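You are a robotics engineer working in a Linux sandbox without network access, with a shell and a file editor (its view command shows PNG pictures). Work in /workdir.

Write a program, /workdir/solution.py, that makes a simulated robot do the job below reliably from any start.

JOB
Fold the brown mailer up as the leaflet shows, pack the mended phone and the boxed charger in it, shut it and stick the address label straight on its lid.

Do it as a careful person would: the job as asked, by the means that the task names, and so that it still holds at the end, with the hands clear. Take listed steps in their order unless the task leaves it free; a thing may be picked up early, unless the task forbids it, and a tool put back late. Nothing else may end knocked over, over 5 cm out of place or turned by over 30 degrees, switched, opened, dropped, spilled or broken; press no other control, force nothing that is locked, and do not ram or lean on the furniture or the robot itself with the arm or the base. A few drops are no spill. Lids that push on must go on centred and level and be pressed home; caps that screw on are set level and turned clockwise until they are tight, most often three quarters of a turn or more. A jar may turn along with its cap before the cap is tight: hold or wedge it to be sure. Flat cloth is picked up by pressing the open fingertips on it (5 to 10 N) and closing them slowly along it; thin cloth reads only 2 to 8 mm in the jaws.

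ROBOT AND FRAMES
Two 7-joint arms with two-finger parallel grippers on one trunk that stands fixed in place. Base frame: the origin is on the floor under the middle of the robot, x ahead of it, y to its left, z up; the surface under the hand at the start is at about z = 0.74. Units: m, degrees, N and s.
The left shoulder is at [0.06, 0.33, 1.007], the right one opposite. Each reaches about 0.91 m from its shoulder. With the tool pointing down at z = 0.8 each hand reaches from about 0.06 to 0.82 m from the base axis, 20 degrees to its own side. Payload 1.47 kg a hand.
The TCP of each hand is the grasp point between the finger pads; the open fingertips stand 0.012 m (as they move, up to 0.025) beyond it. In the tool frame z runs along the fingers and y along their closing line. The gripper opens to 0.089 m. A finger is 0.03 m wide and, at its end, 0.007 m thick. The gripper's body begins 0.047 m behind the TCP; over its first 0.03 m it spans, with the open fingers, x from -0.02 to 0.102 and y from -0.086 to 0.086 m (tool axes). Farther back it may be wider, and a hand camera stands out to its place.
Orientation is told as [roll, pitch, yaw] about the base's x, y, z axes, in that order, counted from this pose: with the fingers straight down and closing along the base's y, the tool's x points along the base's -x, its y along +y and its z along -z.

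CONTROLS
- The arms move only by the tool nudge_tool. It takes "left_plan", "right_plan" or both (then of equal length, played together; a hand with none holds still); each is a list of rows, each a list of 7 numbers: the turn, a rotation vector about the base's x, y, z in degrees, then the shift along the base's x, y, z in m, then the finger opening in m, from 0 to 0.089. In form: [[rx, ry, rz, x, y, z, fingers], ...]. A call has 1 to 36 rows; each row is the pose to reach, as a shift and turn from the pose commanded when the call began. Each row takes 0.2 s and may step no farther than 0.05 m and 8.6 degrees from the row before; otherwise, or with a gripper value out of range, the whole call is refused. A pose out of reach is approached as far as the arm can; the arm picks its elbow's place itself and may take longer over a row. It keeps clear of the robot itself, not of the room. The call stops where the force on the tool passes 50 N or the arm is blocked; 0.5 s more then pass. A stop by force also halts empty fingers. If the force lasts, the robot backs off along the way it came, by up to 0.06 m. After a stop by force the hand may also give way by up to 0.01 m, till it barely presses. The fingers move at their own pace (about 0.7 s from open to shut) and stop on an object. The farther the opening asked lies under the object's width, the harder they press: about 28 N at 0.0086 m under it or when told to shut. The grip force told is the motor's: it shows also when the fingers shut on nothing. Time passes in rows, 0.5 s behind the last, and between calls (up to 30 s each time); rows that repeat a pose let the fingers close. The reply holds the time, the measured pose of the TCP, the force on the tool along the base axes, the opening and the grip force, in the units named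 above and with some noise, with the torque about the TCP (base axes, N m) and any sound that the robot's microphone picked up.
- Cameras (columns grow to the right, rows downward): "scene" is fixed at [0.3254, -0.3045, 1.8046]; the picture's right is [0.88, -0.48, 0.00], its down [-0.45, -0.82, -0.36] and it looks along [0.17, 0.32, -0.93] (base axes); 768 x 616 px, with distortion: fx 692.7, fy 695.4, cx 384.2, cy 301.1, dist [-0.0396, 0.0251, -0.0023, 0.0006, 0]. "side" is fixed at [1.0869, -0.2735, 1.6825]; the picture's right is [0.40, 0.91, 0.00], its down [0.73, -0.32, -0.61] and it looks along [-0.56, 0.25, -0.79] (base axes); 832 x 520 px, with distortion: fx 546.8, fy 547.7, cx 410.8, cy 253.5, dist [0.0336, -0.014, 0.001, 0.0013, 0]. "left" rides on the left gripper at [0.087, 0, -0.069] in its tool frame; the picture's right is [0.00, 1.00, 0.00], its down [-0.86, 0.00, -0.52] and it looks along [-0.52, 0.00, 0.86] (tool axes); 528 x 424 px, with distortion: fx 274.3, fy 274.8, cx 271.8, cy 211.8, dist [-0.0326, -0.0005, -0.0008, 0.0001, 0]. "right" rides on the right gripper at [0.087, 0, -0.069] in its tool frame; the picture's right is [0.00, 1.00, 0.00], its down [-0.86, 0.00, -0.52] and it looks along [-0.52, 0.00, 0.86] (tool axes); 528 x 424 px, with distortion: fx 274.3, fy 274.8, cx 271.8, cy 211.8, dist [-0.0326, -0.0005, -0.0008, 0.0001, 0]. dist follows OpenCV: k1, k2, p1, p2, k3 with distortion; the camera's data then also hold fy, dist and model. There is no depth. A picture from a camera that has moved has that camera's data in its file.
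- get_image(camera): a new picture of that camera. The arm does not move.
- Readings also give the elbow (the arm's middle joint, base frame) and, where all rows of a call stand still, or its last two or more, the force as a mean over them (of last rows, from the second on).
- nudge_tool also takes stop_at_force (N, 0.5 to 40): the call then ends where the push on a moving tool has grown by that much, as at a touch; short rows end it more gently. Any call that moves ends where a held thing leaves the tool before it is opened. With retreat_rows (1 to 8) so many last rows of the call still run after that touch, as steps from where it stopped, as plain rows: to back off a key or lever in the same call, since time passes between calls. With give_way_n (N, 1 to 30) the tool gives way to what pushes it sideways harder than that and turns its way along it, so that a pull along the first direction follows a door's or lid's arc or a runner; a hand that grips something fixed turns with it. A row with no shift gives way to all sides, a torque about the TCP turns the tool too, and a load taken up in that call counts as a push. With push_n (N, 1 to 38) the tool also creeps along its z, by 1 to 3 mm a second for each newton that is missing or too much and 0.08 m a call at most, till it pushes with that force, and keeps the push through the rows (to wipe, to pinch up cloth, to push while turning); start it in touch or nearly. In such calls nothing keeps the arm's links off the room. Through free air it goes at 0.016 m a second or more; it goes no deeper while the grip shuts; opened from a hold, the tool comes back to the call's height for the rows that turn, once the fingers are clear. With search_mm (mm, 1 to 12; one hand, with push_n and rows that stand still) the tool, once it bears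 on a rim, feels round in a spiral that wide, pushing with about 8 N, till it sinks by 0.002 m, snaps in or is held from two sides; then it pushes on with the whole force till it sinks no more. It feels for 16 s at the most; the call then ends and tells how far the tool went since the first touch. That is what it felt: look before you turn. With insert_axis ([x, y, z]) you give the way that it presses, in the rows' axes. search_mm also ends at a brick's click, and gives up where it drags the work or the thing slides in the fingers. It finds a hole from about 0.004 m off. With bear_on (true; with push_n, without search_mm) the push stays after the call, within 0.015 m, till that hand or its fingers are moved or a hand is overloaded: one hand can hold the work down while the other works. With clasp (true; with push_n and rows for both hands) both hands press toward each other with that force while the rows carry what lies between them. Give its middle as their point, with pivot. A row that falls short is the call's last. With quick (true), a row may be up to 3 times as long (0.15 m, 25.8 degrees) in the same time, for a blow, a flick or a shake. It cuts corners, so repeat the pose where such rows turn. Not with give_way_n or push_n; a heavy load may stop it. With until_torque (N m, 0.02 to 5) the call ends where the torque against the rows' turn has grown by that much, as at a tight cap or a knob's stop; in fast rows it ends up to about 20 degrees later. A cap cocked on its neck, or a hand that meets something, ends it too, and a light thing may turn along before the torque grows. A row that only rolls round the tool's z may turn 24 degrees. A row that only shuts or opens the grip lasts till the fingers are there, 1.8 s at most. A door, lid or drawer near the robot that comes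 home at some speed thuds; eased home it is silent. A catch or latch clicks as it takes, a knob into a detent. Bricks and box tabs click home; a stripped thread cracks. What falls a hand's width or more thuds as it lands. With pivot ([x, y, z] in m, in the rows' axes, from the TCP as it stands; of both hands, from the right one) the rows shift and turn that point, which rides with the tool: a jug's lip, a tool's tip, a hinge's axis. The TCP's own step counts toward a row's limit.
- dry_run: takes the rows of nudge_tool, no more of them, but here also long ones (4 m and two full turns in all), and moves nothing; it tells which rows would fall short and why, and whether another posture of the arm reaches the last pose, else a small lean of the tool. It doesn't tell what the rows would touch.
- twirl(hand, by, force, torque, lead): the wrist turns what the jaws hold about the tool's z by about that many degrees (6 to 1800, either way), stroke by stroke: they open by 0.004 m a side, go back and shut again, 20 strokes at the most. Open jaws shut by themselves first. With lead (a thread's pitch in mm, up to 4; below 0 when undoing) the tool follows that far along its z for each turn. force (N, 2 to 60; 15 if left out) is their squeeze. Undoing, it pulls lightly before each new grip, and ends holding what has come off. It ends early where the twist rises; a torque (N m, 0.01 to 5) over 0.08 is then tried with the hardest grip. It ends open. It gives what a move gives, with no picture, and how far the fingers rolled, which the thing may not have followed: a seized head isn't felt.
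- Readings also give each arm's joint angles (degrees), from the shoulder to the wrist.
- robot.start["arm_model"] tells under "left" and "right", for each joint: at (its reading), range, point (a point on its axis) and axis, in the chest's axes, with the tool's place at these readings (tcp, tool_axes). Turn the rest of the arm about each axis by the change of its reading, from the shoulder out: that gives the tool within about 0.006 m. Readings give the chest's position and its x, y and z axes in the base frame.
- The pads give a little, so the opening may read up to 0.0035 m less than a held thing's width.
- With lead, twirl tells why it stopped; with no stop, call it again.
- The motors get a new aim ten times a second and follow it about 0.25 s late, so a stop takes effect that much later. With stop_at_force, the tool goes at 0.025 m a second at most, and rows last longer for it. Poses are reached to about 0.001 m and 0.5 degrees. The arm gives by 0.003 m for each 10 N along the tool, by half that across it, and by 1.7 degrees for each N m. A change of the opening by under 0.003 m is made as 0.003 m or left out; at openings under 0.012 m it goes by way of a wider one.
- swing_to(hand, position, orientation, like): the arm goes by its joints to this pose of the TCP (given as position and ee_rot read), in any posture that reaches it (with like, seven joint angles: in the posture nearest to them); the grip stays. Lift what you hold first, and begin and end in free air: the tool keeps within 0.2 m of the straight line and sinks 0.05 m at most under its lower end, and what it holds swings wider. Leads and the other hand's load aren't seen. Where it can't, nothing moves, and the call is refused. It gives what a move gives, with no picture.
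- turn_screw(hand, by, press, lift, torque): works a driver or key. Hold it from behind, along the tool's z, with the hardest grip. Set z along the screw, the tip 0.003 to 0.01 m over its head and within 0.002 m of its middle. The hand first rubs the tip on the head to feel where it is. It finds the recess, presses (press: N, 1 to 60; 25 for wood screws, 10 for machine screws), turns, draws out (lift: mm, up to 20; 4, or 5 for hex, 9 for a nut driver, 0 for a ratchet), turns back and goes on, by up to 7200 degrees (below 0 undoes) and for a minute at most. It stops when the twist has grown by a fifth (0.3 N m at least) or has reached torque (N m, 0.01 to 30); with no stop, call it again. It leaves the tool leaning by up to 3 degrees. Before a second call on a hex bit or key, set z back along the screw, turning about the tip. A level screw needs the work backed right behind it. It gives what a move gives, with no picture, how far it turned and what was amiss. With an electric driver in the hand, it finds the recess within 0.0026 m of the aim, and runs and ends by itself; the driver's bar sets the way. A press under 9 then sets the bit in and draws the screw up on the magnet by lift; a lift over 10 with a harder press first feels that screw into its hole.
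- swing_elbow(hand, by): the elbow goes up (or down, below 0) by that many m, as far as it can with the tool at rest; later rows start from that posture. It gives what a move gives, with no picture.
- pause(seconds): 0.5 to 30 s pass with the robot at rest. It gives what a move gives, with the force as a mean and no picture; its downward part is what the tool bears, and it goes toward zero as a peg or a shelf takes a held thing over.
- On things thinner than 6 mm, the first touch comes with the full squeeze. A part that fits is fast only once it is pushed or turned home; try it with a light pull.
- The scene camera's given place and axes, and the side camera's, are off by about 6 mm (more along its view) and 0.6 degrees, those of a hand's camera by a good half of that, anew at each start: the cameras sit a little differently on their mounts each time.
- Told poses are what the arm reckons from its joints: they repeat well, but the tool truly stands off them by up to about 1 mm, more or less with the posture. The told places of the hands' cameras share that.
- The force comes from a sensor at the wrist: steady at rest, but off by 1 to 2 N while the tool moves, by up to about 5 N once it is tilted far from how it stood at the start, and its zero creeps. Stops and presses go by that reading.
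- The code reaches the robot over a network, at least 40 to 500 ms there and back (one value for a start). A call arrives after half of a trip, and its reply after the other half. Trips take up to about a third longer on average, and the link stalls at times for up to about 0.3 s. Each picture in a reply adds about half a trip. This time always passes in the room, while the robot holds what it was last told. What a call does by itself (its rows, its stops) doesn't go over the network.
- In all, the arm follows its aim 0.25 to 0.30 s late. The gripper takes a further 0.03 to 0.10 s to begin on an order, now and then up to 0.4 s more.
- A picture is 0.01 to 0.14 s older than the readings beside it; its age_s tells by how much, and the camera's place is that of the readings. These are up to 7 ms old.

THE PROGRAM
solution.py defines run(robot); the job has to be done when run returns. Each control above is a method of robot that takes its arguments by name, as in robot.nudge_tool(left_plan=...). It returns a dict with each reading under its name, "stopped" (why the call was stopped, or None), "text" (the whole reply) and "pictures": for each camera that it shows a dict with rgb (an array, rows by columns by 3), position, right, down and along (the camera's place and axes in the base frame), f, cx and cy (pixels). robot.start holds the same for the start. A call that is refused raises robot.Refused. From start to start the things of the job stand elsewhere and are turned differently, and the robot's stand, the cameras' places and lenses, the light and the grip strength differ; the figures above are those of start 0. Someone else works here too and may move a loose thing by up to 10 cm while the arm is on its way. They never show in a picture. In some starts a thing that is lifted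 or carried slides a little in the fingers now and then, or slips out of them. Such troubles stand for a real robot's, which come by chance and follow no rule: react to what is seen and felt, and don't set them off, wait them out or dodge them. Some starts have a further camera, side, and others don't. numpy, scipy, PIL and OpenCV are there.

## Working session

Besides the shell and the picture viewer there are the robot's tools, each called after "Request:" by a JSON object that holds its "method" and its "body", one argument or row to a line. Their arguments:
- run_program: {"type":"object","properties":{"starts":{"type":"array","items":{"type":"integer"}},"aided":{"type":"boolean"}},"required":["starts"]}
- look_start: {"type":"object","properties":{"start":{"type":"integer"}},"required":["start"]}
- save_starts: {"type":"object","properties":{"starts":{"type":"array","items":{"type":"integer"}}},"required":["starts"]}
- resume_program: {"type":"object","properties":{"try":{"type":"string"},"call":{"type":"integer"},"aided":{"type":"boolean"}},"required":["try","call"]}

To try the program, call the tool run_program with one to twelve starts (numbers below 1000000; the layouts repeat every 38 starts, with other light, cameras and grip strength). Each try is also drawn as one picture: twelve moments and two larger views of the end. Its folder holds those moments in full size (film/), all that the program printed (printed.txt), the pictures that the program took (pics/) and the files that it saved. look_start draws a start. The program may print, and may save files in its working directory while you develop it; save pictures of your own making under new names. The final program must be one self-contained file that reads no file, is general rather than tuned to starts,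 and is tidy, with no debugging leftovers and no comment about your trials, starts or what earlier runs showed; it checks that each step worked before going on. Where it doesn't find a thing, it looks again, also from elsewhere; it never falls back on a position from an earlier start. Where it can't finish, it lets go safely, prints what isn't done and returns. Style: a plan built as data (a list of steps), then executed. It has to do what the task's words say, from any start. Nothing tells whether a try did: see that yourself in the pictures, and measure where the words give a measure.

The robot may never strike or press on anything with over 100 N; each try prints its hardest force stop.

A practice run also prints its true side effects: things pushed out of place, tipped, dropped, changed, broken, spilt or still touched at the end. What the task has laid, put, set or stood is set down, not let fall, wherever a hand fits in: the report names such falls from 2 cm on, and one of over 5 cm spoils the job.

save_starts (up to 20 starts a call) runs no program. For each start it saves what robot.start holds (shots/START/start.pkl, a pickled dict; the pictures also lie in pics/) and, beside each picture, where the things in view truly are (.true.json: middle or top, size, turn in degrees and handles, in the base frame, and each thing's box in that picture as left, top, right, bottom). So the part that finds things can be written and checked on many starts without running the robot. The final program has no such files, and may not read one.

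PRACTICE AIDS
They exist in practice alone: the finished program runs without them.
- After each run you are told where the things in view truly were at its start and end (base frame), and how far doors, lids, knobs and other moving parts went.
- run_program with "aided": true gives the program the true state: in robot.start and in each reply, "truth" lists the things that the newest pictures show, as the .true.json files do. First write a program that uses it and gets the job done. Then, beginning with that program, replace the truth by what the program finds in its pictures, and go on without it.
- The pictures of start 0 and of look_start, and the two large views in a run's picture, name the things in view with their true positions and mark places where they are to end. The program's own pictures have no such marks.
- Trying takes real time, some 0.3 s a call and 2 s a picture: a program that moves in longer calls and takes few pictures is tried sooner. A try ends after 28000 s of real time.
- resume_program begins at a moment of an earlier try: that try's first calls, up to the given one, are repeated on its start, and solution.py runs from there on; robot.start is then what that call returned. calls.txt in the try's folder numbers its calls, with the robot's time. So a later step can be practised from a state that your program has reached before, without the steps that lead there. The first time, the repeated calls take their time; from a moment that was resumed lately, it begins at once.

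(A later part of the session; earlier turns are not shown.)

```bash
cd /workdir; ls; ls src dev | head -150; wc -l src/*
```

```text
dev
pics
runs
shots
solution.py
src
start0
dev:
am.py
base.py
e1.py
e10.py
e2.py
e3.py
e3b.py
e4.py
e5.py
e6.py
e7.py
e8.py
e9.py
edge0.py
edges.json
edlib.py
fake.py
fake2.py
fk
geo.py
grid.py
kin.py
labik.py
lay.py
leaf.png
lib.py
m.png
mk
mm.py
mo.py
mont.py
o.py
o2.py
s1.py
s2.py
s3.py
summ.py
t1.py
t2.py
x.py
x069.py

src:
a_base.py
b_sight.py
c_steps.py
h_truth.py
mk
  314 src/a_base.py
    9 src/b_sight.py
  768 src/c_steps.py
   94 src/h_truth.py
    2 src/mk
 1187 total
```

```bash
cd /workdir; cat src/a_base.py
```

```text
"""Fold a card mailer, pack a phone and a charger in it, shut it and stick a label on its lid.

The job is the list PLAN at the end of the file.  Lengths are in mm, angles in degrees, forces in N.
The mailer's own axes are u (from the front wall to the lid), v (to the left) and z (up from the table).
"""
import itertools
import re
from collections import namedtuple

import cv2
import numpy as np
from scipy import ndimage
from scipy.spatial.transform import Rotation

TABLE = 740.0
LEFT, RIGHT = 1, -1
SIDE = {LEFT: 'left', RIGHT: 'right'}
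X, Y, Z = np.eye(3)
DOWN = np.diag([-1.0, 1.0, -1.0])


class Trouble(Exception):
    """A step cannot go on as planned."""


# ---------------------------------------------------------------- geometry
# A hand's pose is the vector [x, y, z of the fingertips, yaw, lean toward x, lean toward y, opening].

def cosd(angle):
    return np.cos(np.radians(angle))


def sind(angle):
    return np.sin(np.radians(angle))


def wrap(angle, period=360):
    return (angle + period / 2) % period - period / 2


def rot(axis, angle):
    return Rotation.from_rotvec(np.asarray(axis, float) * np.radians(angle)).as_matrix()


def turn_between(start, end):
    return np.degrees(Rotation.from_matrix(end @ start.T).as_rotvec())


def finger_length(opening):
    """How far the fingertips stand beyond the TCP."""
    return np.interp(opening, [0, 4, 15, 30, 50, 70, 89], [24.1, 24.5, 25.2, 24.8, 22.9, 18.7, 12.3])


def attitude(pose):
    return rot([-pose[5], pose[4], 0], 1) @ rot(Z, pose[3]) @ DOWN


def tcp(pose):
    axes = attitude(pose)
    return pose[:3] - axes[:, 2] * finger_length(pose[6]), axes


def pose_like(pose, tip, axes):
    """The pose with this tip and these tool axes, and with the opening and nearly the yaw of the given one."""
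    back = -axes[:, 2]
    lean = back[:2] / max(np.hypot(*back[:2]), 1e-9) * np.degrees(np.arccos(np.clip(back[2], -1, 1)))
    spin = rot([-lean[1], lean[0], 0], -1) @ axes @ DOWN
    yaw = pose[3] + wrap(np.degrees(np.arctan2(spin[1, 0], spin[0, 0])) - pose[3])
    return np.array([*tip, yaw, *lean, pose[6]])


def shifted(pose, by):
    return np.r_[pose[:3] + by, pose[3:]]


def raised(pose, by):
    return shifted(pose, by * Z)


def at_height(pose, z):
    return raised(pose, TABLE + z - pose[2])


def opened(pose, opening):
    """Another opening with the fingertips kept in place."""
    return np.r_[pose[:6], opening]


def gripped(pose, opening):
    """Another opening with the wrist kept in place, for fingers that stop on a thing."""
    growth = finger_length(opening) - finger_length(pose[6])
    return opened(shifted(pose, attitude(pose)[:, 2] * growth), opening)


def resting(pose, z):
    """The pose at the height where its lowest fingertip corner is at z."""
    corners = np.array([(x, y * (pose[6] / 2 + 6.5), 0) for x in (-15, 15) for y in (-1, 1)])
    return at_height(pose, z - (corners @ attitude(pose).T)[:, 2].min())


def arc(centre, radius, angles, sign=1, gap=0):
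    """Points beside a panel that swings up about a crease; at angle 0 the panel lies along sign."""
    return [(centre[0] + sign * (radius * cosd(a) + gap * sind(a)), centre[1] + radius * sind(a) - gap * cosd(a))
            for a in angles]


class Frame:
    """Axes that lie on the table."""

    def __init__(self, x, y, yaw):
        self.x, self.y, self.yaw = x, y, yaw
        self.origin, self.axes = np.array([x, y, TABLE]), rot(Z, yaw)

    def place(self, points):
        return self.origin + np.asarray(points, float) @ self.axes.T

    def local(self, points):
        return (np.asarray(points, float) - self.origin) @ self.axes

    def toward(self, other, share):
        return Frame(*(self.origin + share * (other.origin - self.origin))[:2], self.yaw + share * (other.yaw - self.yaw))

    def distance(self, other):
        """How far a point 130 mm from the middle lies off, at about the most."""
        return max(np.linalg.norm(other.origin - self.origin), 2.3 * abs(wrap(other.yaw - self.yaw)))

    def carrying(self, pose, goal):
        """Where a hand's pose goes when it rides with these axes to the goal."""
        return pose_like(pose, goal.place(self.local(pose[:3])), goal.axes @ self.axes.T @ attitude(pose))

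    def pose(self, hand, at, yaw=180, lean=(0, 0), opening=0, point=(0, 0, 0)):
        """The pose that puts a point of the fingertips at a place; given for the left, mirrored for the right hand."""
        mirror = np.array([1, hand, 1])
        lean = self.axes[:2, :2] @ (mirror[:2] * lean)
        pose = np.array([0, 0, 0, 180 + hand * (yaw - 180) + self.yaw, *lean, opening], float)
        return shifted(pose, self.place(mirror * at) - attitude(pose) @ (mirror * point))


ROOM = Frame(0, 0, 0)


# ---------------------------------------------------------------- arms

class Arms:
    """Moves both hands through poses and keeps the newest readings."""

    def __init__(self, robot):
        self.robot, self.now, self.clicks = robot, robot.start, 0
        self.pose, self.aim = {}, {}
        for hand in SIDE:
            opening = min(self.opening(hand), 89)
            self.pose[hand] = np.array([0, 0, 0, 180, 0, 0, opening if opening > 4 else 0], float)
            self.sync(hand)

    def measured(self, hand):
        turn = Rotation.from_euler('xyz', self.now[SIDE[hand] + '_ee_rot'], degrees=True)
        return 1000 * np.array(self.now[SIDE[hand] + '_position']), turn.as_matrix() @ DOWN

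    def opening(self, hand):
        return 1000 * self.now[SIDE[hand] + '_opening']

    def force(self, hand):
        return np.array(self.now[SIDE[hand] + '_ft_force'])

    def joints(self, hand):
        return np.array(self.now[SIDE[hand] + '_joint angles'], float)

    def sync(self, hand):
        """Take the measured pose as the commanded one."""
        place, axes = self.aim[hand] = self.measured(hand)
        self.pose[hand] = pose_like(self.pose[hand], place + axes[:, 2] * finger_length(self.pose[hand][6]), axes)

    def rows(self, ways, step, turn):
        """Cut the ways of one or both hands into rows of at most this step and turn."""
        rows, last = [], {hand: self.pose[hand] for hand in ways}
        for i in range(max(map(len, ways.values()))):
            goal = {hand: way[min(i, len(way) - 1)] for hand, way in ways.items()}
            need = max(max(np.linalg.norm(tcp(goal[h])[0] - tcp(last[h])[0]) / step,
                           np.linalg.norm(goal[h][3:6] - last[h][3:6]) / turn) for h in ways)
            count = max(1, int(np.ceil(need - 1e-6)))
            rows += [{h: last[h] + (goal[h] - last[h]) * k / count for h in ways} for k in range(1, count + 1)]
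            last = goal
        return rows

    def plan_row(self, hand, pose):
        place, axes = tcp(pose)
        return [*turn_between(self.aim[hand][1], axes).tolist(), *((place - self.aim[hand][0]) / 1000).tolist(),
                float(np.clip(pose[6], 0, 89)) / 1000]

    def move(self, ways, step=40, turn=7.5, dwell=0, loaded=False, **options):
        """Go through the poses {hand: [pose, ...]}.  Tells whether the end was reached without an asked-for stop."""
        rows = self.rows(ways, step, turn)
        rows += rows[-1:] * dwell
        setbacks = 0
        while rows:
            far = [any(np.linalg.norm(turn_between(self.aim[h][1], attitude(row[h]))) > 170 for h in ways)
                   for row in rows[:36]]
            part = rows[:far.index(True)] if any(far) else rows[:36]
            plans = {SIDE[h] + '_plan': [self.plan_row(h, row[h]) for row in part] for h in ways}
            self.now = self.robot.nudge_tool(**plans, **options)
            self.clicks += 'heard: click' in self.now['text']
            short = re.search(r'out of reach.*', self.now['text'])
            why = self.now['stopped'] or (short and short.group())
            for hand in ways:
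                self.pose[hand], self.aim[hand] = part[-1][hand], tcp(part[-1][hand])
                if why or 'push_n' in options:
                    self.sync(hand)
            if not why:
                rows = rows[len(part):]
                continue
            if 'as was asked' in why:
                return False
            setbacks += 1
            if setbacks > 6 or not ('out of reach' in why or 'left the tool' in why and not loaded):
                raise Trouble(why)
            rest = rows[int(re.search(r'row (\d+)', why).group(1)) - ('left the tool' in why):]
            rows = self.rows({h: [row[h] for row in rest] for h in ways}, step, turn) if rest else []
        return True

    def go(self, hand, *way, **options):
        return self.move({hand: way}, **options)

    def settle(self, hand, *way, **options):
        """Move, come to rest and count from the measured pose."""
        self.go(hand, *way, dwell=1, **options)
        self.sync(hand)

    def bear(self, hand, force):
        """Press straight down and keep pressing."""
        self.go(hand, self.pose[hand], dwell=6, push_n=force, bear_on=True, insert_axis=[0, 0, -1])

    def press(self, hand, pose, force):
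        self.settle(hand, raised(pose, 20), raised(pose, 4))
        self.bear(hand, force)

    def lift(self, hand, by=25):
        self.settle(hand, raised(self.pose[hand], by), step=15)

    def chain(self, hand, joints):
        """The TCP, the tool's axes, and each joint's axis and place at these joint angles."""
        model = self.robot.start['arm_model'][SIDE[hand]]
        turn, shift, axes, points = np.eye(3), 1000 * np.array(self.robot.start['chest position']), [], []
        for axis, point, zero, angle in zip(np.array(model['axis']), 1000 * np.array(model['point']), model['at'], joints):
            axes.append(turn @ axis)
            points.append(turn @ point + shift)
            own = rot(axis / np.linalg.norm(axis), angle - zero)
            turn, shift = turn @ own, shift + turn @ (point - own @ point)
        return (turn @ model['tcp'] * 1000 + shift, turn @ np.array(model['tool_axes']).T,
                np.array(axes), np.array(points))

    def solve(self, hand, pose, joints):
        """Joint angles near the given ones that reach the pose with the third joint kept, and the miss."""
        place, axes = tcp(pose)
        joints, free = np.array(joints, float), [0, 1, 3, 4, 5, 6]
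        for _ in range(60):
            at, tool, hinges, points = self.chain(hand, joints)
            miss = np.r_[place - at, 200 * np.radians(turn_between(tool, axes))]
            if np.abs(miss).max() < 1:
                break
            slope = np.vstack([np.cross(hinges, at - points).T, 200 * hinges.T])[:, free]
            change = slope.T @ np.linalg.solve(slope @ slope.T + 100 * np.eye(6), miss)
            joints[free] += np.degrees(change) * min(1, 0.4 / np.abs(change).max())
            joints[[4, 6]] = wrap(joints[[4, 6]])
            joints[[3, 5]] = np.clip(joints[[3, 5]], (20, 2 if joints[5] > 0 else -95), 178)
        return joints, np.abs(miss).max()

    def posture(self, hand, pose):
        """The elbow-up posture for a pose with the least twisted forearm."""
        found = [self.solve(hand, pose, [20, 10, 0, 130, twist, 50, 0]) for twist in (0, 90, -90)]
        return min(found, key=lambda f: (round(f[1] / 10), abs(f[0][4])))[0]

    def swing(self, hand, pose, posture=None):
        """Go by the joints, through free air, with the opening as it is."""
        pose = opened(pose, self.pose[hand][6])
        place, axes = tcp(pose)
        posture = self.posture(hand, pose) if posture is None else posture
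        self.now = self.robot.swing_to(
            hand=SIDE[hand], position=(place / 1000).tolist(), like=posture.tolist(),
            orientation=Rotation.from_matrix(axes @ DOWN).as_euler('xyz', degrees=True).tolist())
        self.pose[hand], self.aim[hand] = pose, (place, axes)
        if self.now['stopped']:
            self.sync(hand)
            raise Trouble(self.now['stopped'])

    def travel(self, hand, pose):
        """Go through free air: straight where the hand hardly turns, else by the joints."""
        if np.linalg.norm(pose[3:6] - self.pose[hand][3:6]) < 25:
            self.go(hand, pose)
        else:
            self.swing(hand, pose)

    def lowest(self, hand, start, end):
        """How low above the table the TCP comes between two postures."""
        return min(self.chain(hand, joints)[0][2] for joints in np.linspace(start, end, 9)) - TABLE

    def safe_postures(self, hand, way, wall):
        """The postures for the first pose from which the whole way is reached clear of limits, table and the wall at this y."""
        found = []
        for twist, bend in ((0, -50), (90, 50), (-90, 50), (170, 50), (-170, 50)):
            chain = [[20, 10, 0, 130, twist, bend, 0]]
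            for pose in way:
                joints, miss = self.solve(hand, pose, chain[-1])
                points = self.chain(hand, joints)[3]
                if (miss > 1 or joints[3] > 168 or abs(joints[4]) > 168 or abs(joints[6]) > 160
                        or not 12 < abs(joints[5]) < (120 if joints[5] > 0 else 88)
                        or len(chain) > 1 and np.abs(joints - chain[-1]).max() > 60
                        or points[3:6, 1].max() > wall or points[5, 2] < TABLE + 90):
                    break
                chain.append(joints)
            else:
                found.append(chain[1])
        return found
```

```bash
cd /workdir; cat src/b_sight.py; cat src/h_truth.py; cat src/mk
```

```text
def outline_points(corners, spacing):
    corners = np.array(corners, float)
    return np.concatenate([np.linspace(a, b, max(1, round(np.linalg.norm(b - a) / spacing)), endpoint=False)
                           for a, b in zip(corners, np.roll(corners, -1, axis=0))])
HALF=[(-112.5,113),(-100,137),(-52,137),(-52,223),(52,223),(52,137),(112,137),(157,135),(188,135),(212,80),(267,77)]
BLANK_OUTLINE=HALF+[(u,-v) for u,v in HALF[::-1]]
Thing=namedtuple('Thing','size')
THINGS={'phone':Thing((128,58,16)),'charger':Thing((70,36,20)),'label':Thing((46,89,0))}
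RIGHT_SHOULDER=np.array([60,-330])
# ======== dev hook: truth in place of sight, with recording
import pickle,time
LOG=open('log.txt','w') if not globals().get('FAKE') else None
def log(*a):
    if LOG: print(*a,file=LOG,flush=True)
SH={'front wall':'F','back wall':'B','lid':'lid','tuck flap':'tuck','left front ear':'lfe','right front ear':'rfe','left back ear':'lbe','right back ear':'rbe','left outer wall':'lo','left wall top':'lt','left inner wall':'li','right outer wall':'ro','right wall top':'rt','right inner wall':'ri','left lid wing':'lw','right lid wing':'rw'}
TN={'phone':('mended phone',90),'charger':('boxed charger',0),'label':('address label',90)}
EDGES={0:330,1:380,2:430,3:330,4:430,5:430,6:380,7:280,8:430,9:280,10:330,11:380,12:480,13:380,14:380,15:430,16:330,17:480,18:280,19:380,20:280,21:280,22:280,23:430,24:380,25:280,26:330,27:430,28:280,29:380,30:280,31:380,32:330,33:430,34:330,35:330,36:380,37:380}
def true_frame(T):
    m=T['brown mailer']; yaw=m['yaw']+90
    pts=[(T['brown mailer '+k]['pivot'][:2],v) for k,v in (('left outer wall',(0,.0933)),('right outer wall',(0,-.0933)),('front wall',(-.0515,0)),('back wall',(.0515,0))) if 'pivot' in T.get('brown mailer '+k,{})]+[(m['centre'][:2],(0,0))]
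    A=np.array([p for p,_ in pts]); B=np.array([v for _,v in pts])
    if np.ptp(B,axis=0).max()>0.15:
        a=A-A.mean(0); c=B-B.mean(0); yaw=np.degrees(np.arctan2((c[:,0]*a[:,1]-c[:,1]*a[:,0]).sum(),(a*c).sum()))
    o=1000*(A.mean(0)-rot(Z,yaw)[:2,:2]@B.mean(0))
    return Frame(o[0],o[1],wrap(yaw))
def true_folds(T): return {k:T['brown mailer '+k]['now'] for k in SH if 'now' in T.get('brown mailer '+k,{})}
def true_thing(T,name):
    t=T[TN[name][0]]; return Frame(1000*t['centre'][0],1000*t['centre'][1],wrap(t['yaw']+TN[name][1])),1000*t['foot_top_z'][0]-TABLE
def hands(arms,F):
    out=''
    for h in SIDE:
        p,R=arms.measured(h); out+=' | %s %.0f %.0f %.0f F%.1f %.1f %.1f o%.1f'%(SIDE[h][0],*F.local(p+R[:,2]*finger_length(arms.opening(h))),*arms.force(h),arms.opening(h))
    return out
def describe(T):
    if 'brown mailer' not in T: return 'no mailer in view'
    F=true_frame(T); return '%.1f %.1f %.1f t%d '%(F.x,F.y,F.yaw,T['brown mailer'].get('tilt',0))+' '.join('%s=%.0f'%(SH[k],v) for k,v in true_folds(T).items() if abs(v)>1.5)
def caller():
    import traceback
    return '/'.join(f.name for f in traceback.extract_stack()[-7:-2] if f.name not in('run','attempt','see','<module>','hold','track','grab'))[-40:]
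class TruthSight:
    def __init__(s,robot,arms):
        s.robot,s.arms=robot,arms; s.T={t['name']:t for t in robot.start.get('truth',[])}; s.folds={k:0 for k in SH}; s.rec=[]; s.n=0
        s.box=true_frame(s.T); s.first=dict(s.T)
        s.edge=EDGES[min(range(38),key=lambda k:np.hypot(*(np.array(LABELS[k])-s.T['address label']['centre'][:2])))] if 'address label' in s.T else None
    def grab(s,kind,cams=('scene','side','left','right'),**extra):
        T={}; P={}
        for c in cams:
            try: r=s.robot.get_image(camera=c)
            except s.robot.Refused: continue
            T.update({t['name']:t for t in r['truth']}); P[c]=s.n; s.n+=1
        s.T.update(T)
        for k,v in T.items(): s.first.setdefault(k,v)
        s.rec.append(dict(kind=kind,where=caller(),pics=P,truth=T,now={k:v for k,v in s.arms.now.items() if k not in('pictures','truth')},prior=(s.box.x,s.box.y,s.box.yaw),**extra))
        pickle.dump(dict(rec=s.rec,start={k:v for k,v in s.robot.start.items() if k!='pictures'}),open('rec.pkl','wb'))
        log('%3d %5.0fs %s [%s]'%(len(s.rec)-1,s.arms.now['clock'],kind,s.rec[-1]['where']),describe(T),hands(s.arms,s.box))
        return T
    def track(s,folds):
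        T=s.grab('track',folds=folds); s.folds.update(folds); s.folds.update(true_folds(T))
        if 'brown mailer' in T: s.box=true_frame(T)
    def find(s,name):
        s.grab('find',('scene','side','left' if name=='label' else 'right'),name=name); log('    ',{k:v for k,v in s.T[TN[name][0]].items() if k not in('box','size')})
        return true_thing(s.T,name)
    def obstacles(s):
        out=[]; T=s.T
        if 'address label' in T: L=true_thing(T,'label')[0]; out.append((Frame(*L.place((48,0,0))[:2],L.yaw),(72,60),76))
        for n in('phone','charger'):
            if TN[n][0] in T: out.append((true_thing(T,n)[0],np.array(THINGS[n].size[:2])/2,26))
        F=s.first
        if 'mended phone' in F and 'boxed charger' in F:
            p,c=[1000*np.array(F[n]['centre']) for n in('mended phone','boxed charger')]; b=p+(c-p)*55/117; out.append((Frame(b[0],b[1],F['mended phone']['yaw']),(53,130),6))
        return out
    def survey(s,arms):
        T=s.grab('survey'); s.box=true_frame(s.T); c=s.box.place((50,0,0))
        if s.edge is None: s.edge=EDGES[min(range(38),key=lambda k:np.hypot(*(np.array(LABELS[k])-s.T['address label']['centre'][:2])))]
        for dx,dy,z,yaw in((0,170,220,270),(70,130,190,180),(-60,150,190,75),(-20,170,190,180)):
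            arms.move({h:[ROOM.pose(h,(min(c[0]+dx,610),h*c[1]+dy,z),yaw,opening=89)] for h in SIDE},dwell=1); s.grab('survey',('left','right')) if dx!=-20 else 0
Sight=TruthSight
G_STYLES=[]
def _note(job,tag):
    if globals().get('FAKE'): return 'style' in tag and G_STYLES.append(tag)
    s=job.sight; s.grab('note '+tag,('side',))
Job.note=_note
class Spy:
    def __init__(s,r): s.r=r; s.start=r.start; s.Refused=r.Refused
    def __getattr__(s,n):
        f=getattr(s.r,n)
        def g(**k):
            try: r=f(**k)
            except s.Refused as e: log('   REFUSED',n,str(e)[:300]); raise
            if n!='get_image':
                notes=[l for l in r['text'].split('\n') if not l.startswith(('clock','left_','right_','chest','left joints','right joints','stops so far','hardest','truth'))]
                if notes: log('   note[%s]:'%caller(),str(notes)[:260])
                if r['left_elbow'][1]>.43: log('   ELBOW',caller(),r['left_elbow'])
            return r
        return g
_run=run; _attempt=attempt
def attempt(job,step):
    log('==',step.name); amiss=_attempt(job,step)
    if amiss: log('   AMISS',amiss)
    return amiss
def run(robot):
    t=time.time(); _run(robot if globals().get('FAKE') else Spy(robot)); log('real',time.time()-t)
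LABELS= [[0.502, 0.331], [0.616, 0.173], [0.596, 0.28], [0.504, 0.202], [0.684, 0.404], [0.672, 0.381], [0.579, 0.26], [0.504, 0.223], [0.684, 0.229], [0.431, 0.402], [0.506, 0.347], [0.581, 0.311], [0.74, 0.292], [0.601, 0.309], [0.58, 0.275], [0.631, 0.422], [0.439, 0.382], [0.67, 0.39], [0.531, 0.442], [0.567, 0.328], [0.426, 0.228], [0.484, 0.349], [0.5, 0.268], [0.548, 0.277], [0.535, 0.402], [0.488, 0.351], [0.554, 0.17], [0.633, 0.249], [0.515, 0.382], [0.51, 0.375], [0.438, 0.235], [0.582, 0.309], [0.532, 0.259], [0.561, 0.376], [0.38, 0.245], [0.577, 0.299], [0.631, 0.357], [0.59, 0.198]]
#!/bin/sh
cd /workdir/src; cat a_base.py b_sight.py c_steps.py "$@" > ../solution.py; python3 -c "compile(open('../solution.py').read(),'s','exec')"; date
```

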